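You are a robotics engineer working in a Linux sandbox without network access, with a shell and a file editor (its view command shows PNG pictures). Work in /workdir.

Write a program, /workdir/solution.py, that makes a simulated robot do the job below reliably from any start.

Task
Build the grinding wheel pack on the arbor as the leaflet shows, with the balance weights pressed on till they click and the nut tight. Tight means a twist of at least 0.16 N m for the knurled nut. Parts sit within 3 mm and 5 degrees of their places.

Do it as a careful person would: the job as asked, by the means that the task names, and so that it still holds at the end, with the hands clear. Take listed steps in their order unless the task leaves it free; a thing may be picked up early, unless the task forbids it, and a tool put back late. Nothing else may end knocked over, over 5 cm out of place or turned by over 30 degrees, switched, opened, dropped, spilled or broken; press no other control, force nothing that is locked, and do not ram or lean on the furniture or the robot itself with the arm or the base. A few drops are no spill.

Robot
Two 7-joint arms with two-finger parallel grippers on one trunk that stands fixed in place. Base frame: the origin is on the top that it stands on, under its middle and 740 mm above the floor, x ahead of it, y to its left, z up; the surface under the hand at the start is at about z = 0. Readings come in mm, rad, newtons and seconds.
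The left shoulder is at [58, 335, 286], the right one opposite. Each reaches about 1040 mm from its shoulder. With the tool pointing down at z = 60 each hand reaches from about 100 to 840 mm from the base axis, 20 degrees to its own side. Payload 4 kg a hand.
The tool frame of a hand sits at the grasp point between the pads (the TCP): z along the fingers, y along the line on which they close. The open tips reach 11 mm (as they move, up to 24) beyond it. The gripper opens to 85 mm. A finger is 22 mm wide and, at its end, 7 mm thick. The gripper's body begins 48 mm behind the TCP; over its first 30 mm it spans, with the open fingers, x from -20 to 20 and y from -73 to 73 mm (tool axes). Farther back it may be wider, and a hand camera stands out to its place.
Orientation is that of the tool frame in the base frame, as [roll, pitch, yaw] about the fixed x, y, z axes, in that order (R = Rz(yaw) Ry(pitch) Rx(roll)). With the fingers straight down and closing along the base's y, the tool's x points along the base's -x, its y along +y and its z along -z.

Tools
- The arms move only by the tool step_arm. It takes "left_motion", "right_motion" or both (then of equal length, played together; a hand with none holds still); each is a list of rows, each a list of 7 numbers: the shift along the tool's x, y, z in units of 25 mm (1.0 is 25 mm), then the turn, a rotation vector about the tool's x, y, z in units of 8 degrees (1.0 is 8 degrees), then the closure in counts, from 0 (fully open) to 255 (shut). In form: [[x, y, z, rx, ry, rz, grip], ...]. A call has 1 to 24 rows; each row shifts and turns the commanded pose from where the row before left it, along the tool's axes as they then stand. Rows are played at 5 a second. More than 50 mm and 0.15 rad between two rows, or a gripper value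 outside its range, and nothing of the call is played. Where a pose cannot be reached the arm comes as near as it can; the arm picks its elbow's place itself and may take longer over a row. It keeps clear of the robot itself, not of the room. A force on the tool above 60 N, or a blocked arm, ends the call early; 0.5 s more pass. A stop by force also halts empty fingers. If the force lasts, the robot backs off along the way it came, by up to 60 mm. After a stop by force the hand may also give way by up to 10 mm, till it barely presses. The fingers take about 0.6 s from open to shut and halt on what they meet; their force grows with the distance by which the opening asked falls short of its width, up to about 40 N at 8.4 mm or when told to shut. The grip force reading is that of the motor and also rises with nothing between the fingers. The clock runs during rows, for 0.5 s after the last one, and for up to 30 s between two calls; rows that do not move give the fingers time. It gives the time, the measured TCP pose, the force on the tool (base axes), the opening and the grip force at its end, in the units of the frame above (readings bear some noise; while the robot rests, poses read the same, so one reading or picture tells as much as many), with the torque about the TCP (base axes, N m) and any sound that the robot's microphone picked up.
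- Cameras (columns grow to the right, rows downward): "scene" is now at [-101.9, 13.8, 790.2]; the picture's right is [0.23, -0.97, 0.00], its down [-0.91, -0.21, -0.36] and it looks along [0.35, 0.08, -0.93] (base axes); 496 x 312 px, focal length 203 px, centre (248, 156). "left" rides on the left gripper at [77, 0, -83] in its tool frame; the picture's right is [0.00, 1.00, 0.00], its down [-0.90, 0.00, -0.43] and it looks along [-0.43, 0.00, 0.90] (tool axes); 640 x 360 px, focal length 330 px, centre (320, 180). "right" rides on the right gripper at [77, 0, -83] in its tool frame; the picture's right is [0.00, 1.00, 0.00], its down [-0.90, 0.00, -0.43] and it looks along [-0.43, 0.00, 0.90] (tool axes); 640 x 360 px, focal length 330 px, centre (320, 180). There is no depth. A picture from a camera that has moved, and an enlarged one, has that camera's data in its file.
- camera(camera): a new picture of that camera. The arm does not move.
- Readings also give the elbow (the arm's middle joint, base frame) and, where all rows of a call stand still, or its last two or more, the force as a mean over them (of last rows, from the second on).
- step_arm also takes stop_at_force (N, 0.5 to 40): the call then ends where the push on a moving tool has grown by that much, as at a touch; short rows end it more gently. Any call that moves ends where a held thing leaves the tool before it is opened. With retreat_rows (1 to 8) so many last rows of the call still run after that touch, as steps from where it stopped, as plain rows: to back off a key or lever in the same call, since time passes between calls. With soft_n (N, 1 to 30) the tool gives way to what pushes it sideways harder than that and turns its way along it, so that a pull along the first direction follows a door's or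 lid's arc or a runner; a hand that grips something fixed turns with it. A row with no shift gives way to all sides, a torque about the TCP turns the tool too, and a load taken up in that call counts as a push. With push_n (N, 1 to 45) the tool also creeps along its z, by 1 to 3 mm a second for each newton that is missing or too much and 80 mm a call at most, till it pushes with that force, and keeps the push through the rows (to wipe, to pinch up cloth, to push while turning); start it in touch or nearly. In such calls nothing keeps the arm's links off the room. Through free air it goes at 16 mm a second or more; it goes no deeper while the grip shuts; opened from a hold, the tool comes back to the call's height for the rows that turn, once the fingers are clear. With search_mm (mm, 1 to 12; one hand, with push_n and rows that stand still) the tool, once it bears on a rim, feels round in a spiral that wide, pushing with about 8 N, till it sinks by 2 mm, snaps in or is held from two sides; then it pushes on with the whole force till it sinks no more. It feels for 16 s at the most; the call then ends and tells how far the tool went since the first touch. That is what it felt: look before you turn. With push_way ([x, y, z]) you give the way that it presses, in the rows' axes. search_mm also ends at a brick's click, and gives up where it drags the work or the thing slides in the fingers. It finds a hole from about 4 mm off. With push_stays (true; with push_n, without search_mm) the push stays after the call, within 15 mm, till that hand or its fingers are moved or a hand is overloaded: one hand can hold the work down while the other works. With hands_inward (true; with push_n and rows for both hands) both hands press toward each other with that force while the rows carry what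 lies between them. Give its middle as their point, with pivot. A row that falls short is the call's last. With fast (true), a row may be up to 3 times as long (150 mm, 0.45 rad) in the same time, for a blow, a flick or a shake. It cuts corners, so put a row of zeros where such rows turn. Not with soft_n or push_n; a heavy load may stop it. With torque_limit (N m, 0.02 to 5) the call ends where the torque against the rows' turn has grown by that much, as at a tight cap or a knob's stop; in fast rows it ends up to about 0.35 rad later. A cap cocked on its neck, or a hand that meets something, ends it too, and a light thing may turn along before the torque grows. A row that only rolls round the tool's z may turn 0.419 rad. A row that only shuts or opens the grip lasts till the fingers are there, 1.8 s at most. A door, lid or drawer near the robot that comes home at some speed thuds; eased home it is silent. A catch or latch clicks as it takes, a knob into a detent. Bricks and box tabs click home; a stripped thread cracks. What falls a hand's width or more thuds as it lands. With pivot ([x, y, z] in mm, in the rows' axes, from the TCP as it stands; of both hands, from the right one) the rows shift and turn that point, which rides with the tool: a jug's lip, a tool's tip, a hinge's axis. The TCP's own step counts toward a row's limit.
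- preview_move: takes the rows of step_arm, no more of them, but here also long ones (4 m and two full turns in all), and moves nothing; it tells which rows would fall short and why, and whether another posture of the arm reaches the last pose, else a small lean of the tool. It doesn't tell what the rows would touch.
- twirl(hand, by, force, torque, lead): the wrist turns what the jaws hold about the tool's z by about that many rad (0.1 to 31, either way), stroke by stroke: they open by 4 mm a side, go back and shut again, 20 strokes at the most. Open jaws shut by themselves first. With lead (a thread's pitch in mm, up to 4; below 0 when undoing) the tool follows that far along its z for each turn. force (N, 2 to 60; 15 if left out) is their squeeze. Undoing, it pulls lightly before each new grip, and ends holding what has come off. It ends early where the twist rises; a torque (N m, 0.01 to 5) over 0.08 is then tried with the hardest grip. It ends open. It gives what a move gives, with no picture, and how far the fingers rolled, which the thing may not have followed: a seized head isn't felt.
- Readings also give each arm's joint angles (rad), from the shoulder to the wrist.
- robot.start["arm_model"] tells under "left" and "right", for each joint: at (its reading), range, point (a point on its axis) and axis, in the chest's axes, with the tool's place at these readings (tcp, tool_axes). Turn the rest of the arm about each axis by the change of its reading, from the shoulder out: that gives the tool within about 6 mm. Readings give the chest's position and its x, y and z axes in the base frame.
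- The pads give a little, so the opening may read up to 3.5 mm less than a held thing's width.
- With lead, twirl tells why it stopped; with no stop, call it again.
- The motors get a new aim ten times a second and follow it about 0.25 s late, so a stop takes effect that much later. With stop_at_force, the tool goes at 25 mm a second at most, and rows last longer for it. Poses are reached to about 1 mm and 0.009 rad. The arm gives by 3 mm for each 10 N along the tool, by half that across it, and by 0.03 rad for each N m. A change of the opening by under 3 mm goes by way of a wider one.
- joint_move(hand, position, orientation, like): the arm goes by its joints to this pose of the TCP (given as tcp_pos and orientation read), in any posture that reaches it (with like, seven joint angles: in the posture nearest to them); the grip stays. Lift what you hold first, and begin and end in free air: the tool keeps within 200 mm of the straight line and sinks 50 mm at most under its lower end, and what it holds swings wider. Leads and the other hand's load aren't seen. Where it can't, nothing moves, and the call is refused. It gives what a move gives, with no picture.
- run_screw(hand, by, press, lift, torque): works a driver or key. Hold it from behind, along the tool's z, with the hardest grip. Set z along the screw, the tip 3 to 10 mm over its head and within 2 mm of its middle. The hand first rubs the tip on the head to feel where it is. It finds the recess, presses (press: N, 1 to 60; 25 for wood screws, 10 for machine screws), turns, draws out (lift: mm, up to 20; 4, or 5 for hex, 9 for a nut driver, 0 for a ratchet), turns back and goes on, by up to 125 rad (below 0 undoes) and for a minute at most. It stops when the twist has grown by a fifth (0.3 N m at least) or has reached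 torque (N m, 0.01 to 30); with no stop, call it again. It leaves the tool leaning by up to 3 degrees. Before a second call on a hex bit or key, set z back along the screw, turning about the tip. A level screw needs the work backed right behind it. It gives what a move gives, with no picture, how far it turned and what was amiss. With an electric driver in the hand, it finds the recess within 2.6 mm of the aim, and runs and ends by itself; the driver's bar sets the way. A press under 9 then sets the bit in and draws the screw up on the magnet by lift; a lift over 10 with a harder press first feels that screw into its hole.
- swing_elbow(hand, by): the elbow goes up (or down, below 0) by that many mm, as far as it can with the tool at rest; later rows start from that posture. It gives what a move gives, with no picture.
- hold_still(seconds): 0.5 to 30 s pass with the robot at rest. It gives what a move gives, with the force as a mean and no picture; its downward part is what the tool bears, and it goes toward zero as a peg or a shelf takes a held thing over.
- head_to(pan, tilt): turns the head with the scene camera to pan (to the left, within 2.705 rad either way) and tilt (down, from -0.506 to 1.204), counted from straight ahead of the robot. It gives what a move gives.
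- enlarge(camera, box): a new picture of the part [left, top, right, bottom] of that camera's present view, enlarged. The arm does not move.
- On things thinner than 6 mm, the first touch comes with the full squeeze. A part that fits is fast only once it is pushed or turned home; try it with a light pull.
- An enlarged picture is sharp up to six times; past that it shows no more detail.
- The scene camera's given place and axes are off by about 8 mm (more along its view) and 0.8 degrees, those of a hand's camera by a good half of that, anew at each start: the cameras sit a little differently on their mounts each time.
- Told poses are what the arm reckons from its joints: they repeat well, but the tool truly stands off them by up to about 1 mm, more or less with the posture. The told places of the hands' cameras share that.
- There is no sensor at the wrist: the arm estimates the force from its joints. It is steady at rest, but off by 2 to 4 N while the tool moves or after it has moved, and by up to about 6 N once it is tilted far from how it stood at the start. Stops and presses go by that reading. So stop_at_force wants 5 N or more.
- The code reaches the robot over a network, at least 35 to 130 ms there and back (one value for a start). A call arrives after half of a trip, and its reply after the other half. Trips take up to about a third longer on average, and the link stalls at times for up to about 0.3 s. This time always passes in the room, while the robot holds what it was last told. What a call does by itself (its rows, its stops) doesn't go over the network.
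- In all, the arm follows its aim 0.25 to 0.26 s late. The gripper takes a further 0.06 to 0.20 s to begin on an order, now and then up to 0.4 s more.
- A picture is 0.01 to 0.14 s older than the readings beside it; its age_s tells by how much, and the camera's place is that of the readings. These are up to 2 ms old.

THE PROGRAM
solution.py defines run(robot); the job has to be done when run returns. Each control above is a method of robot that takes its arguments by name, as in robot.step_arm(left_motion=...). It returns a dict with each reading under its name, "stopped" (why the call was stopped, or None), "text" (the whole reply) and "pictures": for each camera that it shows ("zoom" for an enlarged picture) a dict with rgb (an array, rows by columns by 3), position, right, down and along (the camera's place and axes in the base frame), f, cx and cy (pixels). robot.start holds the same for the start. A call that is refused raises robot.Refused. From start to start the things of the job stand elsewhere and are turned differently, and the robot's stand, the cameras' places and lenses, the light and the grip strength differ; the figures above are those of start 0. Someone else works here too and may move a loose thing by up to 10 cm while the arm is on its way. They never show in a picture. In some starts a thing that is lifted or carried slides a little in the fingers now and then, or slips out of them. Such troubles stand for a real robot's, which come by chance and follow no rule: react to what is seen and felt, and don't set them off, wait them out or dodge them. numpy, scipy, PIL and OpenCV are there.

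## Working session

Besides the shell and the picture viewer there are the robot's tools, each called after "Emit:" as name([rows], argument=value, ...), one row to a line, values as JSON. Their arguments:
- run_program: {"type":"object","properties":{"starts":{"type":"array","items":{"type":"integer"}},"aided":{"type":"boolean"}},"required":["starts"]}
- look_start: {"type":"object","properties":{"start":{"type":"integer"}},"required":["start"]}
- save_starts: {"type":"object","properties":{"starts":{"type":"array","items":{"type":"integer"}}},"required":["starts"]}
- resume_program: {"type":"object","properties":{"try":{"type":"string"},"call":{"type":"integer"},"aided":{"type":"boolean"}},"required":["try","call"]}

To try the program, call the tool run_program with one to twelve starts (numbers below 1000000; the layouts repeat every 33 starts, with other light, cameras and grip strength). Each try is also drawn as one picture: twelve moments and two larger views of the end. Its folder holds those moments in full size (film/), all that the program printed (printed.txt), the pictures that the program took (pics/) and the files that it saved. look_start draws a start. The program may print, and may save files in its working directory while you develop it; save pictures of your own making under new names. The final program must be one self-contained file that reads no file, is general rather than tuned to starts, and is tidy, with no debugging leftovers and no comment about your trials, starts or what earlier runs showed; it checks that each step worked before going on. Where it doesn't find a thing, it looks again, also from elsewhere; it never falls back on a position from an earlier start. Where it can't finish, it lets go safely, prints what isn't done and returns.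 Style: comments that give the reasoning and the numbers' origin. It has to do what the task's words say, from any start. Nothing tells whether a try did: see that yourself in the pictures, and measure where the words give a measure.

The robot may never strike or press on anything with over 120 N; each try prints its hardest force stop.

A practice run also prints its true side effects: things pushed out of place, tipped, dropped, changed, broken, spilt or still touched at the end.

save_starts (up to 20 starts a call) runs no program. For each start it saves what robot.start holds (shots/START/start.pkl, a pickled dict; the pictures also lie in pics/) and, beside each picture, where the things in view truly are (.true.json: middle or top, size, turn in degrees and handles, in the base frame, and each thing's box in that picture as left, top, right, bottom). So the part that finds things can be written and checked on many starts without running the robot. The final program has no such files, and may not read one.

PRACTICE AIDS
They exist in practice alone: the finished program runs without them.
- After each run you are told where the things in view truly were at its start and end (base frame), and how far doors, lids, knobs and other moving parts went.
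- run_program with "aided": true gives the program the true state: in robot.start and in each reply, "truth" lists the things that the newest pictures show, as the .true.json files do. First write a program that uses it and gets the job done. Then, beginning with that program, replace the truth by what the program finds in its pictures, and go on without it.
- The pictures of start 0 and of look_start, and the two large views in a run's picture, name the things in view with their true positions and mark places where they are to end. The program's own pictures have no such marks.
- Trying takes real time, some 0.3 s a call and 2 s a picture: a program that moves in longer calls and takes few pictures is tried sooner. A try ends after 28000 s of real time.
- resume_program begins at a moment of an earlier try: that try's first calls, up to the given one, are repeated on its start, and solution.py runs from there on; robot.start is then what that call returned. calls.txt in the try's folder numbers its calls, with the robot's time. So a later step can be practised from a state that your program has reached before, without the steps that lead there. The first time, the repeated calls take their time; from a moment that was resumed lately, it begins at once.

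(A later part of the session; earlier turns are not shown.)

View /workdir/pics/m.png

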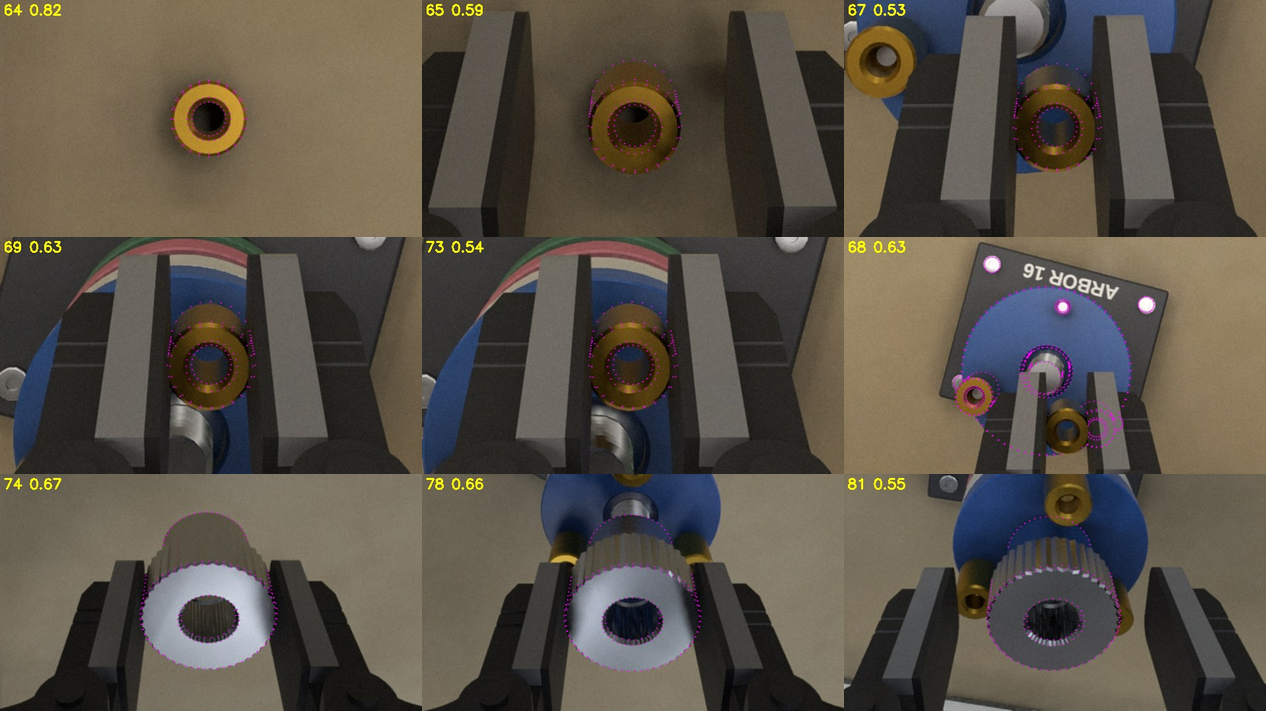

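```bash
cd /workdir; wc -l dev/p*.py; cat dev/mk.sh; cat dev/p1_geom.py dev/p2_room.py
```

```text
  266 dev/p1_geom.py
   97 dev/p2_room.py
  210 dev/p3_see.py
  169 dev/p4_find.py
  135 dev/p5_plan.py
  161 dev/p6_hand.py
  473 dev/p7_job.py
   50 dev/p9_debug.py
 1561 total
#!/bin/bash
# mk.sh last-part [nodebug]
cd /workdir/dev
cat p1_geom.py p2_room.py p3_see.py p4_find.py p5_plan.py p6_hand.py $1 > ../solution.py
[ -z "$2" ] && cat p9_debug.py >> ../solution.py
python3 -m pyflakes ../solution.py 2>/dev/null; python3 -c "import ast;ast.parse(open('/workdir/solution.py').read())"
"""Builds the grinding wheel pack on the arbor as its leaflet shows.

Both arms are parked and the head camera maps the table.  Each part is then fetched by
the arm and grasp that a clearance model likes best, measured in the fingers, lined up
with its place in the same picture, lowered by touch and checked.

Lengths are in mm, angles in rad, forces in N; places are in the base frame unless
a name says "tool".
"""
from dataclasses import dataclass, field
from functools import partial
from itertools import product

import cv2
import numpy as np
from scipy import ndimage, optimize
from scipy.spatial.transform import Rotation

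UP = np.array([0.0, 0.0, 1.0])
DEG = np.pi / 180
SIDES = ("left", "right")


class Trouble(Exception):
    """A step went wrong in a way that another attempt may mend."""


class GiveUp(Exception):
    """The job can't be taken any further."""


# ---------------------------------------------------------------------------------------
# The things of the job.  Sizes are measured in enlarged hand camera pictures.
# ---------------------------------------------------------------------------------------

@dataclass(frozen=True)
class Kind:
    """A turned shape; z counts from its foot."""
    name: str
    radius: float
    height: float
    edges: tuple        # (radius, z) of the circles that show as edges
    solids: tuple       # (inner radius, outer radius, z from, z to), to tell what hides what
    grip_z: float = 1.5     # the fingertips end this far above the foot
    support: float = 0.5    # the least share of its edges that a fit has to find

    def __repr__(self):
        return self.name


def disc(name, radius, height, label=()):
    """A flat ring with a 16.5 mm bore, chamfered by 0.8 mm inside and 0.45 mm outside."""
    edges = ((radius - 0.45, height), (radius, height - 0.6), (radius, 0.5),
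             (9.05, height), (8.25, height - 0.8), (8.25, 0.8))
    return Kind(name, radius, height, edges + tuple((r, height) for r in label),
                ((8.25, radius, 0.0, height),))


BACK = disc("back flange", 22.0, 9.0)
SPACER = disc("spacer ring", 18.0, 9.0)
GREEN = disc("green wheel", 29.0, 13.0, label=(20.05,))
PINK = disc("pink wheel", 29.0, 13.0, label=(20.05,))
CREAM = disc("cream wheel", 29.0, 13.0, label=(20.05,))
BLUE = disc("balance flange", 29.1, 10.0)
WEIGHT = Kind("balance weight", 6.0, 14.0,
              ((5.6, 14.0), (6.0, 13.5), (6.0, 0.5), (3.45, 14.0), (2.7, 13.2)),
              ((2.7, 6.0, 0.0, 14.0),), grip_z=3.0)
NUT = Kind("knurled nut", 16.0, 30.0,
           ((15.4, 30.0), (15.8, 29.3), (7.1, 30.0), (6.35, 29.0), (12.0, 0.5)),
           ((6.35, 12.0, 0.0, 15.0), (6.35, 15.6, 15.0, 30.0)), grip_z=17.0, support=0.3)

# Steps 2 to 8 of the leaflet, from the bottom up; step 9 is the weights, step 10 the nut.
STACK = (BACK, GREEN, SPACER, PINK, SPACER, CREAM, BLUE)

PLATE = (90.0, 110.0, 12.0)             # x points to its lettered long side
COLLAR_Z, TIP_Z = 42.0, 132.0
ARBOR = Kind("arbor", 26.0, TIP_Z,
             ((5.0, TIP_Z), (8.0, 115.7), (13.7, COLLAR_Z), (14.0, 32.0), (26.0, 25.0), (26.0, 12.0)),
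             ((0.0, 26.0, 12.0, 26.0), (0.0, 14.0, 28.0, COLLAR_Z),
              (0.0, 8.0, COLLAR_Z, 115.7), (0.0, 5.6, 115.7, TIP_Z - 1.0)))
SCREW = Kind("plate screw", 4.3, 2.0, ((4.3, 1.0),), ((0.0, 4.3, 0.0, 1.5),))
SCREWS = np.array([(x, y, PLATE[2]) for x in (-34, 34) for y in (-44, 44)])
PIN = Kind("pin", 2.5, 8.0, ((1.7, 8.0), (2.5, 7.2)), ((0.0, 2.5, 0.0, 8.0),))
PIN_CIRCLE = 23.0                       # the three pins stand 120 degrees apart on this radius
LEAFLET = (420.0, 193.0, 265.0)         # width, depth and height of the tent-shaped card


@dataclass(eq=False)
class Thing:
    """A loose part and the place of its foot's middle."""
    kind: Kind
    at: np.ndarray
    doubt: float = 12.0                 # how far that may be off
    spin: float = 0.0                   # the balance flange only: heading of one of its pins

    def overlaps(self, other, margin):
        return np.linalg.norm((self.at - other.at)[:2]) < self.reach + other.reach + margin

    def pieces(self):
        """Its shape as (kind, offset from the foot) pieces."""
        pins = [(PIN, PIN_CIRCLE * level(self.spin + n * 120 * DEG) + BLUE.height * UP) for n in range(3)]
        return [(self.kind, np.zeros(3))] + (pins if self.kind is BLUE else [])

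    @property
    def reach(self):
        return self.kind.radius

    @property
    def top(self):
        return self.kind.height


@dataclass
class World:
    arbor: np.ndarray = None            # foot of the arbor's axis
    doubt: float = 30.0                 # how far that may be off
    front: float = 0.0                  # heading of the plate's lettered long side
    leaflet: tuple = None               # x, y and the heading from its face to its back
    loose: list = field(default_factory=list)
    built: list = field(default_factory=list)   # discs on the arbor, from the bottom up
    pin_angle: float = None             # heading of pin 0, once the balance flange is on
    weighted: list = field(default_factory=list)    # numbers of the pins that bear a weight
    nut: Thing = None                   # once it is on the thread
    tight: bool = False

    @property
    def stack_top(self):
        return COLLAR_Z + sum(kind.height for kind in self.built)

    def leaflet_distance(self, points):
        """The card's face leans back by 30 degrees; all behind it counts as card."""
        x, y, heading = self.leaflet
        width, depth, height = LEAFLET
        behind, beside, z = np.moveaxis((points - (x, y, 0)) @ about(2, heading), -1, 0)
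        face = z * np.sin(30 * DEG) - (behind + depth / 2) * np.cos(30 * DEG)
        return np.hypot((abs(beside) - width / 2).clip(0), np.maximum(face, z - height).clip(0))

    def pin(self, number):
        """The foot of a pin, from the arbor's foot."""
        return PIN_CIRCLE * level(self.pin_angle + number * 120 * DEG) + self.stack_top * UP

    def pack(self):
        """The arbor and what is on it, as (kind, offset from the arbor's foot) pieces."""
        feet = COLLAR_Z + np.cumsum([0] + [kind.height for kind in self.built])
        pieces = [(ARBOR, np.zeros(3))] + [(SCREW, about(2, self.front) @ screw) for screw in SCREWS]
        pieces += [(kind, z * UP) for kind, z in zip(self.built, feet)]
        if BLUE in self.built:
            pieces += [(WEIGHT if n in self.weighted else PIN, self.pin(n)) for n in range(3)]
        return pieces


# ---------------------------------------------------------------------------------------
# Geometry
# ---------------------------------------------------------------------------------------

def unit(v):
    return v / np.linalg.norm(v, axis=-1, keepdims=True)


def wrap(angle, period=2 * np.pi):
    return (angle + period / 2) % period - period / 2


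def level(heading):
    """The level unit vector(s) of that heading."""
    return np.stack([np.cos(heading), np.sin(heading), np.zeros_like(heading)], -1)


def turn(vector):
    return Rotation.from_rotvec(vector).as_matrix()


def about(axis, angle):
    """Turn matrices about the y (1) or z (2) axis, for an array of angles."""
    i, j = (axis + 1) % 3, (axis + 2) % 3
    m = np.zeros(np.shape(angle) + (3, 3))
    m[..., axis, axis] = 1
    m[..., i, i] = m[..., j, j] = np.cos(angle)
    m[..., j, i] = np.sin(angle)
    m[..., i, j] = -np.sin(angle)
    return m


def tool_axes(heading, tilt):
    """Fingers down but leaning by tilt toward heading, closing level, the camera on top."""
    return about(2, heading) @ about(1, -np.asarray(tilt)) @ np.diag([1.0, -1.0, -1.0])


def tip_reach(gap):
    """How far the fingertips stand beyond the TCP.

    The pads ride on 57 mm links, which gives the data sheet's 11 mm open and 24 mm shut.
    """
    return np.sqrt(57.15 ** 2 - (gap / 2 - 5.8) ** 2) - 33.5


def split_zyz(m):
    """Both sets of z-y-z angles of the turn matrices m, stacked on a new first axis."""
    first = np.arctan2(m[..., 1, 2], m[..., 0, 2])
    second = np.arccos(np.clip(m[..., 2, 2], -1, 1))
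    third = np.arctan2(m[..., 2, 1], -m[..., 2, 0])
    return wrap(np.stack([np.stack([first, second, third], -1),
                          np.stack([first + np.pi, -second, third + np.pi], -1)]))


class Arm:
    """The arm as shoulder, elbow and wrist; leaving out its side offsets costs some 7 mm."""

    def __init__(self, model, chest):
        # Undo the present joint angles: the arm then points straight up.
        rot, shift, axes, points = np.eye(3), np.array(chest, float), [], []
        for axis, point, angle in zip(model["axis"], model["point"], model["at"]):
            axes.append(rot @ axis)
            points.append(rot @ point + shift)
            back = turn(-angle * unit(np.array(axis)))
            shift = shift + rot @ (point - back @ point)
            rot = rot @ back
        self.sign = np.sign([axis[2 - i % 2] for i, axis in enumerate(axes)])
        self.shoulder = np.array([*points[0][:2], points[1][2]])
        self.upper = points[3][2] - points[1][2]
        self.fore = points[5][2] - points[3][2]
        self.hand = (rot @ model["tcp"] + shift)[2] - points[5][2]
        self.mount = np.round(rot @ np.array(model["tool_axes"]).T)
        self.low, self.high = np.array(model["range"]).T

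    def frames(self, joints):
        """The frame behind each joint, for an array of postures."""
        angles, rot, frames = np.asarray(joints) * self.sign, np.eye(3), []
        for i in range(7):
            rot = rot @ about(2 - i % 2, angles[..., i])
            frames.append(rot)
        return frames

    def forward(self, joints):
        """Elbow, wrist, TCP and tool axes, for an array of postures."""
        frames = self.frames(joints)
        elbow = self.shoulder + self.upper * frames[1][..., 2]
        wrist = elbow + self.fore * frames[3][..., 2]
        return elbow, wrist, wrist + self.hand * frames[6][..., 2], frames[6] @ self.mount

    def span(self, tcp, axes):
        """Distance from shoulder to wrist for these tool poses."""
        return np.linalg.norm(tcp - self.hand * axes[..., 2] - self.shoulder, axis=-1)

    def inverse(self, tcp, axes, swivel):
        """The four postures (first axis) for tool poses with the elbow swivelled from up."""
        reach = tcp - self.hand * axes[..., 2] - self.shoulder
        span = np.linalg.norm(reach, axis=-1, keepdims=True)
        way = reach / span
        span = np.clip(span, abs(self.upper - self.fore) + 1, self.upper + self.fore - 0.1)
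        top = unit(UP - way * way[..., 2:])
        out = (np.cos(swivel)[..., None] * top + np.sin(swivel)[..., None] * np.cross(way, top))
        along = (span ** 2 + self.upper ** 2 - self.fore ** 2) / (2 * span)
        elbow = way * along + out * np.sqrt(self.upper ** 2 - along ** 2)
        upper, fore = unit(elbow), unit(way * span - elbow)
        hinge = unit(np.cross(upper, fore))
        bend = np.arccos(np.clip((upper * fore).sum(-1), -1, 1))
        frame = np.stack([np.cross(hinge, upper), hinge, upper], -1)
        first = split_zyz(frame)
        last = split_zyz(np.swapaxes(frame @ about(1, bend), -1, -2) @ axes @ self.mount.T)
        return np.stack([np.concatenate([a, bend[..., None], b], -1)
                         for a in first for b in last]) * self.sign

    def slack(self, joints):
        """The least room that a roll or pitch joint has left; span() covers the elbow."""
        return np.delete(np.minimum(joints - self.low, self.high - joints), 3, -1).min(-1)


# ---------------------------------------------------------------------------------------
# Clearance: the robot keeps clear of itself but not of the room, so the room is modelled
# ---------------------------------------------------------------------------------------

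# Gripper and wrist as balls (x, y, z, radius; tool frame), sized from the data sheet and
# from what one hand's camera shows of the other hand.
HAND_BALLS = np.array(
    [(x, y, -61, 13) for x in (-8, 8) for y in (-20, 0, 20)]                    # palm
    + [(0, y, -82, 21) for y in (-54, -35, 35, 54)]                             # knuckles
    + [(0, 0, -105, 42), (-42, 0, -104, 30), (55, 0, -115, 24), (82, 0, -103, 29)]  # body, camera
    + [(52, y, -146, 38) for y in (-22, 22)]
    + [(0, 0, z, 54) for z in (-150, -195, -240, -280)], float)
LINK_RADIUS = 70.0      # the links are 45 to 50 mm; the rest covers the elbow's own wandering


def finger_balls(gap):
    tip, half = tip_reach(gap), gap / 2
    one = ([(x, half + 3.6, tip - z, 4.5) for x in (-7, 0, 7) for z in (4, 11)]
           + [(x, half + 8, tip - z, 9) for x in (-4, 4) for z in (20, 32)]
           + [(0, half + 16, tip - 48, 16), (0, half / 2 + 36, -55, 18)]
           + [(x, half / 2 + 9, -48, 9) for x in (-11, 11)])
    return np.array(one + [(x, -y, z, r) for x, y, z, r in one], float)


def rod_distance(points, a, b):
    along = b - a
    share = ((points - a) * along).sum(-1, keepdims=True) / (along * along).sum(-1, keepdims=True)
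    return np.linalg.norm(points - a - np.clip(share, 0, 1) * along, axis=-1)


class Room:
    """All that one arm must not touch.

    Things that end below floor are left out, as is the thing to be grasped: fingertips
    are meant to come within a millimetre or two of those.
    """

    def __init__(self, world, hand, floor=0.0, but=None, idle_joints=None):
        self.world, self.arm = world, hand.arm
        # Upright cylinders (x, y, radius, top): trunk, arm bases, arbor, pack and loose parts.
        posts = [(0, 0, 85, 135)] + [(*h.arm.shoulder[:2], 62, 340) for h in (hand, hand.other)]
        for kind, offset in world.pack():
            x, y, z = world.arbor + offset
            posts += [(x, y, outer + world.doubt, z + top) for _, outer, _, top in kind.solids]
        posts += [(*t.at[:2], t.reach + t.doubt, t.top)
                  for t in world.loose if t is not but]
        self.posts = np.array([p for p in posts if p[3] > floor + 1], float)
        self.floor = floor
        # The bench stands against a wall, a good 150 mm behind the leaflet and clear of the arms.
        self.to_wall = -level(world.front)
        self.wall = max(self.to_wall[:2] @ world.leaflet[:2] + 150,
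                        *(self.to_wall @ h.arm.shoulder + 115 for h in (hand, hand.other)))
        elbow, wrist, tcp, _ = hand.other.arm.forward(hand.other.home if idle_joints is None else idle_joints)
        self.rods = [(np.array([0, 0, 140.0]), np.array([-100, 0, 790.0]), 55),    # the neck
                     (hand.other.arm.shoulder, elbow, 55), (elbow, wrist, 55), (wrist, tcp, 100)]

    def distance(self, points):
        """Distance from points (..., 3) to the nearest obstacle but the table."""
        nearest = np.minimum(self.world.leaflet_distance(points) - 12,     # the doubt about its place
                             self.wall - points @ self.to_wall)
        for a, b, radius in self.rods:
            nearest = np.minimum(nearest, rod_distance(points, a, b) - radius)
        low = points[..., 2] < 450
        spots, posts = points[low], np.full(low.sum(), np.inf)
        for x, y, radius, top in self.posts:
            out, over = np.hypot(spots[:, 0] - x, spots[:, 1] - y) - radius, spots[:, 2] - top
            posts = np.minimum(posts, np.hypot(np.maximum(out, 0), np.maximum(over, 0)))
        if self.floor < PLATE[2]:
            spots = abs((spots - self.world.arbor) @ about(2, self.world.front))
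            outside = np.maximum(spots - (PLATE[0] / 2, PLATE[1] / 2, PLATE[2] + 2), 0)
            posts = np.minimum(posts, np.linalg.norm(outside, axis=-1))
        nearest[low] = np.minimum(nearest[low], posts)
        return nearest

    def hand_clearance(self, tcp, axes, extra):
        """Clearance of the hand with extra balls (fingers, load), for arrays of poses."""
        balls = np.vstack([HAND_BALLS, extra])
        points = tcp[..., None, :] + balls[:, :3] @ np.swapaxes(axes, -1, -2)
        table = (points[..., 2] - balls[:, 3])[..., :len(HAND_BALLS)]
        return np.minimum((self.distance(points) - balls[:, 3]).min(-1), table.min(-1))

    def arm_clearance(self, joints):
        """Clearance of upper arm and forearm, and of the hand from its own upper arm."""
        elbow, wrist, tcp, axes = self.arm.forward(joints)
        shoulder = self.arm.shoulder
        points = np.stack([shoulder + (elbow - shoulder) * s for s in (0.5, 0.75, 1.0)]
                          + [elbow + (wrist - elbow) * s for s in (0.25, 0.5, 0.75, 1.0)], -2)
        links = np.minimum(self.distance(points), points[..., 2] - 60).min(-1) - LINK_RADIUS
        hand = tcp[..., None, :] + HAND_BALLS[:, :3] @ np.swapaxes(axes, -1, -2)
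        own = rod_distance(hand, shoulder, elbow[..., None, :]) - HAND_BALLS[:, 3] - 60
        return np.minimum(links, own.min(-1))

    def clearance(self, joints, extra):
        _, _, tcp, axes = self.arm.forward(joints)
        return np.minimum(self.hand_clearance(tcp, axes, extra), self.arm_clearance(joints))
```

```bash
cd /workdir; cat dev/p3_see.py dev/p4_find.py
```

```text
# ---------------------------------------------------------------------------------------
# Pictures
# ---------------------------------------------------------------------------------------

def lookup(image, pixels):
    """Image values at pixel places (..., 2); a pixel's middle lies at +0.5."""
    flat = (pixels.reshape(-1, 2) - 0.5).astype(np.float32)
    rows = np.resize(flat, (-(-len(flat) // 1024), 1024, 2))     # remap wants a plain 2-d map
    found = cv2.remap(image, rows, None, cv2.INTER_LINEAR, borderMode=cv2.BORDER_REPLICATE)
    return found.reshape(-1, *image.shape[2:])[:len(flat)].reshape(pixels.shape[:-1] + image.shape[2:])


def log_colour(rgb):
    """In log colour, light and colour cast become offsets; +12 damps the grain in the dark."""
    return np.log(rgb + 12)


def edge_field(log):
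    """Edges as cosine and sine of their doubled direction.

    The strength saturates at a step of a few per cent: a faint outline then counts as
    much as a stark one.
    """
    smooth = cv2.GaussianBlur(log, (0, 0), 0.9)
    dx, dy = cv2.Sobel(smooth, -1, 1, 0) / 8, cv2.Sobel(smooth, -1, 0, 1) / 8
    power = (dx * dx + dy * dy).sum(2) + 0.025 ** 2
    return np.array([(dx * dx - dy * dy).sum(2), (2 * dx * dy).sum(2)]) / power


@dataclass
class View:
    """A picture with its camera; the columns of axes are right, down and along."""
    rgb: np.ndarray
    eye: np.ndarray
    axes: np.ndarray
    f: float
    centre: np.ndarray

    @classmethod
    def of(cls, picture, eye=None, axes=None):
        if eye is None:
            eye = np.array(picture["position"], float)
            axes = np.column_stack([picture["right"], picture["down"], picture["along"]])
        return cls(np.asarray(picture["rgb"], np.float32), eye, axes, picture["f"],
                   np.array([picture["cx"], picture["cy"]]))

    @property
    def size(self):
        return np.array(self.rgb.shape[1::-1])

    def project(self, points):
        seen = (points - self.eye) @ self.axes
        return self.centre + self.f * seen[..., :2] / np.maximum(seen[..., 2:], 1.0)

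    def margin(self, pixels):
        """How far pixel places lie inside the picture's border."""
        return np.minimum(pixels, self.size - pixels).min(-1)

    def slide(self, point, z):
        """Where the line of sight through the point meets height z."""
        return self.eye + (point - self.eye) * (z - self.eye[2]) / (point[2] - self.eye[2])


class Plan:
    """Pictures from one viewpoint, redrawn as seen from above on a level plane."""

    def __init__(self, views, middle, half, z, step):
        self.view, self.step = views[0], step
        x, y = (np.arange(-h, h + step / 2, step) for h in np.broadcast_to(half, 2))
        self.points = np.stack(np.broadcast_arrays(middle[0] + x, middle[1] + y[:, None], z), -1)
        rgb = np.zeros(self.points.shape, np.float32)
        best = np.zeros(rgb.shape[:2])
        for view in views:
            pixels = view.project(self.points)
            margin = view.margin(pixels)
            better = margin > best
            if better.any():
                rgb[better] = lookup(view.rgb, pixels[better])
                best[better] = margin[better]
        self.seen = best > 0
        self.log = log_colour(rgb)
        self.cos, self.sin = edge_field(self.log) * self.seen

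    def circles(self, radius):
        """For each place, how well edges follow a circle of this radius round it (0 to 1)."""
        n = int(radius / self.step) + 2
        y, x = np.mgrid[-n:n + 1, -n:n + 1] * self.step
        ring = np.exp(-2 * ((np.hypot(x, y) - radius) / self.step) ** 2)
        ring, angle = ring / ring.sum(), 2 * np.arctan2(y, x)
        return (cv2.filter2D(self.cos, -1, ring * np.cos(angle))
                + cv2.filter2D(self.sin, -1, ring * np.sin(angle))).clip(0)

    def peaks(self, score, least, apart):
        """(score, place) of the local maxima, the best first."""
        tops = (score == ndimage.maximum_filter(score, int(2 * apart / self.step) | 1)) & (score > least)
        return sorted(zip(score[tops], self.points[tops]), key=lambda peak: -peak[0])

    def read(self, image, spots):
        """Values of a map of this plan at these places."""
        return lookup(image, (spots - self.points[0, 0])[..., :2] / self.step + 0.5)

    def ring(self, middle, inner, outer):
        """Log colours on a ring, in 24 directions at 3 radii."""
        spots = middle + level(np.arange(24) * 15 * DEG)[:, None] * np.linspace(inner, outer, 3)[:, None]
        return self.read(self.log, spots).reshape(-1, 3)


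def outline(pieces, eye, screens=()):
    """Points and tangents of those edges of (kind, offset) pieces that the eye sees."""
    points, tangents = [], []
    for kind, offset in pieces:
        for radius, z in kind.edges:
            angles = np.linspace(0, 2 * np.pi, int(np.clip(4 * radius, 24, 72)), endpoint=False)
            points.append(offset + radius * level(angles) + z * UP)
            tangents.append(level(angles + np.pi / 2))
        x, y, _ = eye - offset
        for (_, radius, low, high), side in product(kind.solids, (-1, 1)):
            if np.hypot(x, y) > radius + 15:
                heights = np.arange(low + 1.5, high - 0.5, 1.5)[:, None]
                grazed = level(np.arctan2(y, x) + side * np.arccos(radius / np.hypot(x, y)))
                points.append(offset + radius * grazed + heights * UP)
                tangents.append(np.ones_like(heights) * UP)
    points, tangents = np.vstack(points), np.vstack(tangents)
    rays = eye - points
    flat, rise = rays[:, :2], np.where(abs(rays[:, 2]) < 1e-6, 1e-6, rays[:, 2])
    hidden, skin = np.zeros(len(points), bool), 0.2
    for kind, offset in [*pieces, *screens]:
        start = points - offset
        nearest = -(start[:, :2] * flat).sum(1) / (flat * flat).sum(1).clip(1e-6)
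        for inner, outer, low, high in kind.solids:
            # The stretch of each ray that lies at the solid's height, and its radii there.
            enter, leave = np.sort((np.array([[low + skin], [high - skin]]) - start[:, 2]) / rise, 0).clip(0, 1)
            radii = [np.linalg.norm(start[:, :2] + flat * t[:, None], axis=1)
                     for t in (nearest.clip(enter, leave), enter, leave)]
            hidden |= (leave > enter) & (radii[0] < outer - skin) & (np.maximum(*radii[1:]) > inner + skin)
    return points[~hidden], tangents[~hidden]


@dataclass
class Fit:
    at: np.ndarray
    axes: np.ndarray
    support: float      # share of the model's edges that the picture shows within a pixel


def best_shift(log, pixels, normals, reach, shrink):
    """The pixel shift that lays most model edges on like edges of the shrunken picture."""
    field = edge_field(cv2.resize(log, None, fx=1 / shrink, fy=1 / shrink, interpolation=cv2.INTER_AREA))
    n, (height, width) = int(reach / shrink) + 1, field.shape[1:]
    column, row = np.minimum(pixels // shrink, (width - 1, height - 1)).astype(int).T
    doubled, score = 2 * np.arctan2(normals[:, 1], normals[:, 0]), 0
    for plane, weights in zip(field, (np.cos(doubled), np.sin(doubled))):
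        template = np.zeros(plane.shape, np.float32)
        np.add.at(template, (row, column), weights)
        score = score + cv2.matchTemplate(np.pad(plane, n), template, cv2.TM_CCORR)
    return (np.array(np.unravel_index(score.argmax(), score.shape))[::-1] - n) * float(shrink)


def edge_offsets(log, pixels, normals, expected, width):
    """How far along its normal each model edge has an edge of the picture, and how surely."""
    steps = np.arange(-3 * width - 3, 3 * width + 3.1, 0.25)
    offsets = expected[:, None] + steps
    spots = pixels[:, None] + offsets[..., None] * normals[:, None]
    along = (normals[:, ::-1] * (1, -1))[:, None]
    profile = sum(lookup(log, spots + k * along) for k in (-2, -1, 0, 1, 2)) / 5
    slope = np.linalg.norm(ndimage.gaussian_filter1d(profile, 3.0, axis=1, order=1), axis=2) * 4
    crest = (slope > np.roll(slope, 1, 1)) & (slope >= np.roll(slope, -1, 1))
    weight = crest * slope ** 2 / (slope ** 2 + 0.035 ** 2) * np.exp(-0.5 * (steps / width) ** 2)
    total = weight.sum(1) + 1e-9
    return (weight * offsets).sum(1) / total, total / (total + 0.15)


def fit(view, model, at, axes, give, reach):
    """Moves a model till its edges lie on the picture's.

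    model(eye) gives edge points and tangents in the model's own frame; give is how far
    it may well be shifted and turned along its axes, reach how far to search across.
    """
    log, give, change = log_colour(view.rgb), np.array(give, float), np.zeros(6)
    per_mm = view.f / np.linalg.norm(at + axes @ model((view.eye - at) @ axes)[0].mean(0) - view.eye)

    def pose(change):
        return at + axes @ (change * give)[:3], axes @ turn((change * give)[3:])

    def draw(change, points):
        origin, rot = pose(change)
        return view.project(origin + points @ rot.T)

    shrink = max(1, round(0.4 * per_mm))
    for stage, width in enumerate((2.0 * shrink, 1.5 * shrink, shrink, 0.7 * shrink + 0.3, 1.0, 0.8, 0.8)):
        origin, rot = pose(change)
        points, tangents = model((view.eye - origin) @ rot)
        inside = view.margin(draw(change, points)) > 3
        if inside.sum() < 20:
            return Fit(at, axes, 0.0)
        points, tangents = points[inside], tangents[inside]
        pixels = draw(change, points)
        normals = unit(draw(change, points + 0.01 * tangents) - pixels)[:, ::-1] * (1, -1)
        slopes = np.stack([((draw(change + 1e-3 * e, points) - pixels) * normals).sum(1) / 1e-3
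                           for e in np.eye(6)], 1)
        expected = np.zeros(len(points))
        if stage == 0:
            expected = normals @ best_shift(log, pixels, normals, reach * per_mm, shrink)
        offsets, sure = edge_offsets(log, pixels, normals, expected, width)
        # Neighbouring points share their errors, so each counts as if twice as unsure.
        weighted = slopes.T * sure / (2 * width) ** 2
        change = change + np.linalg.solve(weighted @ slopes + np.eye(6), weighted @ offsets - change)
    return Fit(*pose(change), float(np.mean((sure > 0.6) & (abs(offsets) < 1.0))))


# ---------------------------------------------------------------------------------------
# Finding things
# ---------------------------------------------------------------------------------------

CAMERA_EYE = np.array([77.0, 0.0, -84.0])       # the hand camera's usual place on the tool
CAMERA_AXES = about(1, -25.45 * DEG) @ about(2, 90 * DEG)


def finger_outline(gap):
    """The fingers' outline as their own camera sees it, in the tool frame.

    A pad is 21.9 mm wide and 7.2 mm thick, with corners rounded by 5.3 mm.
    """
    half, corner, thick, tip = 10.94, 5.32, 7.23, 10.25
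    points, tangents = [], []
    for side in (-1, 1):
        y, x0, z0 = side * gap / 2, half - corner, tip - corner
        rows = ([((x, y, tip), (1, 0, 0)) for x in np.linspace(-x0, x0, 12)]
                + [((-half, y, z), (0, 0, 1)) for z in np.linspace(z0 - 1, tip - 28, 20)]
                + [((-x0 - corner * np.sin(a), y, z0 + corner * np.cos(a)), (np.cos(a), 0, np.sin(a)))
                   for a in np.linspace(0.2, 1.4, 8)]
                + [((x0 + corner * 0.82, y + side * d, z0 + corner * 0.57), (0, 1, 0))
                   for d in np.linspace(1, thick - 1, 14)]
                + [((half, y + side * thick, z), (0, 0, 1)) for z in np.linspace(z0 - 1, tip - 11, 6)])
        points += [row[0] for row in rows]
        tangents += [row[1] for row in rows]
    return np.array(points), np.array(tangents, float)


def fit_mount(picture, gap):
    """The camera's true place on the tool, from where the open fingers show in its picture."""
    points, tangents = finger_outline(gap)
    model = ((points - CAMERA_EYE) @ CAMERA_AXES, tangents @ CAMERA_AXES)
    view = View.of(picture, np.zeros(3), np.eye(3))
    # The data sheet's errors, 5 mm and 0.45 degrees, are larger along the view: try many depths.
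    best = max((fit(view, lambda eye: model, depth * UP, np.eye(3), [3, 3, 6] + [0.0045] * 3, 12.0)
                for depth in np.arange(-21.0, 22.0, 3.0)), key=lambda found: found.support)
    axes = CAMERA_AXES @ best.axes.T
    return Fit(CAMERA_EYE - axes @ best.at, axes, best.support)


def tint(log):
    """Log colours as brightness, green over red and blue over red."""
    return log @ np.array([[1 / 3, -1, -1], [1 / 3, 1, 0], [1 / 3, 0, 1]], np.float32)


def table_colour(view):
    """The table's log colour in this camera, from the stretch before the robot's trunk."""
    pixels = view.project(np.array(list(product(range(150, 460, 10), range(-250, 260, 10), [0]))))
    return np.median(lookup(log_colour(view.rgb), pixels[view.margin(pixels) > 0]), axis=0)


def is_table(log, table):
    """Shade and sheen change the table's brightness much, its hue little."""
    return (abs(tint(log - table) - (-0.1, 0, 0)) < (0.65, 0.07, 0.14)).all(-1)


def find_plate(plan, table):
    """The arbor's foot and the heading of a long side of its plate (either one)."""
    small = tint(cv2.resize(plan.log, None, fx=0.25, fy=0.25, interpolation=cv2.INTER_AREA) - table)
    bare = cv2.resize(is_table(plan.log, table).astype(np.float32), small.shape[1::-1], interpolation=cv2.INTER_AREA)
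    y, x = np.mgrid[-24:25, -24:25] * 4 * plan.step
    inside, outside = np.hypot(x, y) < 46, abs(np.hypot(x, y) - 84) < 10
    # Coarsely: a dark grey patch with table all round it.
    dark = ((abs(small[..., 0] + 1.0) < 0.8) & (small[..., 2] > 0.15)).astype(np.float32)
    patch = cv2.filter2D(dark, -1, inside / inside.sum()) * cv2.filter2D(bare, -1, outside / outside.sum())
    tops = np.argwhere((patch == ndimage.maximum_filter(patch, 25)) & (patch > 0.15))
    tops = sorted(tops, key=lambda top: -patch[tuple(top)])[:4]
    # Finely: the plate's straight edges and its four screws, at any turn.
    screws = plan.circles(SCREW.radius)
    along = np.linspace(-0.42, 0.42, 16)[:, None]
    sides = np.array([(side / 2 * np.eye(3)[i] + along * np.eye(3)[1 - i]) * PLATE
                      for i in (0, 1) for side in (-1, 1)])
    shifts = np.array(list(product(np.arange(-16, 17, 1.5), np.arange(-16, 17, 1.5), [0])))
    best = (0.0, None, None)
    for (row, column), heading in product(tops, np.arange(0, 180, 3) * DEG):
        middles = plan.points[4 * row, 4 * column] + shifts
        rot = about(2, heading).T
        spots = middles[:, None, None] + sides @ rot
        across = np.cos(2 * heading) * plan.read(plan.cos, spots) + np.sin(2 * heading) * plan.read(plan.sin, spots)
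        score = (across.mean(2) @ [1, 1, -1, -1] / 4 + plan.read(screws, middles[:, None] + SCREWS @ rot).mean(1)) / 2
        best = max(best, (score.max(), middles[score.argmax()], heading), key=lambda entry: entry[0])
    if best[0] < 0.45:
        return None
    return plan.view.slide(best[1], PLATE[2]) * (1, 1, 0), best[2]


def find_leaflet(view, table, arbor):
    """The leaflet's x, y and heading: white paper with the dark "from above" panel on it."""
    def on_face(us, ss):
        """u runs to the reader's right from the middle, s up the face, which leans by 30 degrees."""
        return np.array([(-LEAFLET[1] / 2 + s / 2, -u, 4 + s * 0.866) for u, s in product(us, ss)])

    spread = np.linspace(-195, 195, 14)
    groups = (on_face([118, 185], [22, 47, 72]), on_face([95, 202], [20, 47, 75]),      # panel, beside it
              on_face(spread[:10], [9]), on_face([-200, 200], [40, 90]),                # foot and sides
              np.array([(-LEAFLET[1] / 2 - 12, u, 0) for u in spread]),                 # table before it
              on_face([50], [229]), on_face([-151], [141]), on_face([150], [141]))      # wheels, flange
    colours = tint(cv2.GaussianBlur(log_colour(view.rgb), (0, 0), 0.8) - table)

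    def score(places):
        rot = np.swapaxes(about(2, places[:, 2]), 1, 2)
        panel, beside, foot, sides, before, green, pink, blue = (
            lookup(colours, view.project((places * (1, 1, 0))[:, None] + group @ rot)) for group in groups)
        paper = np.concatenate([beside, foot, sides], 1)
        white = np.minimum(paper[..., 0] + 0.1, paper[..., 2] * 1.5).clip(-0.3, 0.35).mean(1)
        hues = (green[:, 0, 1] - pink[:, 0, 1]).clip(0, 0.4) + (blue[:, 0, 2] - 0.3).clip(0, 0.4)
        return (3 * white - panel[..., 0].clip(-0.7, 0.3).mean(1) + 0.5 * hues
                - 3 * abs(before[..., 2]).clip(0, 0.3).mean(1))

    # It stands within sight of the arbor and faces it, more or less.
    grid = np.mgrid[-420:421:12, -420:421:12, -36:37:6].reshape(3, -1).T * (1, 1, DEG)
    grid = grid[abs(np.hypot(grid[:, 0], grid[:, 1]) - 310) < 110]
    grid += np.column_stack([np.full((len(grid), 2), arbor[:2]), np.arctan2(grid[:, 1], grid[:, 0])])
    best = grid[score(grid).argmax()]
    grid = best + np.mgrid[-15:16:2.5, -15:16:2.5, -8:9].reshape(3, -1).T * (1, 1, DEG)
    scores = score(grid)
    return tuple(grid[scores > scores.max() - 0.05].mean(0)) if scores.max() > 1.0 else None


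def by_colour(shape, face):
    """The kind of a part of that shape whose face has this tint against the table, or None."""
    bright, green, blue = face
    if shape is GREEN:      # the wheels and the balance flange are of one size
        rules = ((BLUE, blue > 0.55 and blue - green > 0.25), (GREEN, green > 0.22),
                 (PINK, green < -0.14), (CREAM, bright > 0.1 and blue > -0.15))
        return next((kind for kind, holds in rules if holds), None)
    grey = abs(green - 0.08) < 0.17 and -0.15 < blue < 0.8      # a glare is clipped and loses its hue
    holds = {BACK: grey and bright < -0.3, SPACER: grey and bright > -0.45, NUT: grey, WEIGHT: blue < -0.15}
    return shape if holds[shape] else None


def find_parts(plan, table):
    """The parts that stand upright on the table in this plan."""
    found = []
    for shape, outer, bore, least in ((GREEN, 28.7, 8.8, 0.45), (BACK, 21.7, 8.8, 0.5), (SPACER, 17.7, 8.8, 0.6),
                                      (NUT, 15.7, 6.8, 0.6), (WEIGHT, 5.8, 3.0, 0.45)):
        # The top face is nearer to the camera than the plan's plane, so it looks larger.
        scale = (plan.view.eye[2] - plan.points[0, 0, 2]) / (plan.view.eye[2] - shape.height)
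        outer, bore = outer * scale, bore * scale
        for score, place in plan.peaks(np.sqrt(plan.circles(outer) * plan.circles(bore)), least, outer):
            round_it = plan.ring(place, outer + 8, outer + 16)
            bare = is_table(round_it, table)
            if bare.mean() < 0.4:
                continue
            ground = np.median(round_it[bare], axis=0)
            rim = bore + (outer - bore) * np.array([0.65, 0.85] if shape is GREEN else [0.3, 0.8])
            face, hole = (tint(np.median(plan.ring(place, *radii), axis=0) - ground) for radii in (rim, (0, bore / 2)))
            kind = by_colour(shape, face)
            if kind is None or (kind is WEIGHT and hole[0] > -0.4):
                continue
            # A wheel's label passes for a small ring too; the nut's deep bore is darker than a ring's.
            score += 0.2 if shape is GREEN else 0.1 * np.clip(-hole[0] - 0.7, -1, 1) if kind is NUT else 0
            found.append((score, Thing(kind, plan.view.slide(place, kind.height) * (1, 1, 0))))
    parts = []
    for _, thing in sorted(found, key=lambda entry: -entry[0]):
        if not any(thing.overlaps(other, 8) for other in parts):
            parts.append(thing)
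    return parts


def find_pins(view, foot):
    """The heading of a pin of the balance flange that stands on this foot."""
    plan = Plan([view], foot, 30, foot[2] + BLUE.height + PIN.height, 0.25)
    angles = np.arange(360) * DEG
    ring = plan.read(plan.circles(1.7) + plan.circles(2.5), foot + PIN_CIRCLE * level(angles))
    return angles[ring.reshape(3, 120).sum(0).argmax()]
```

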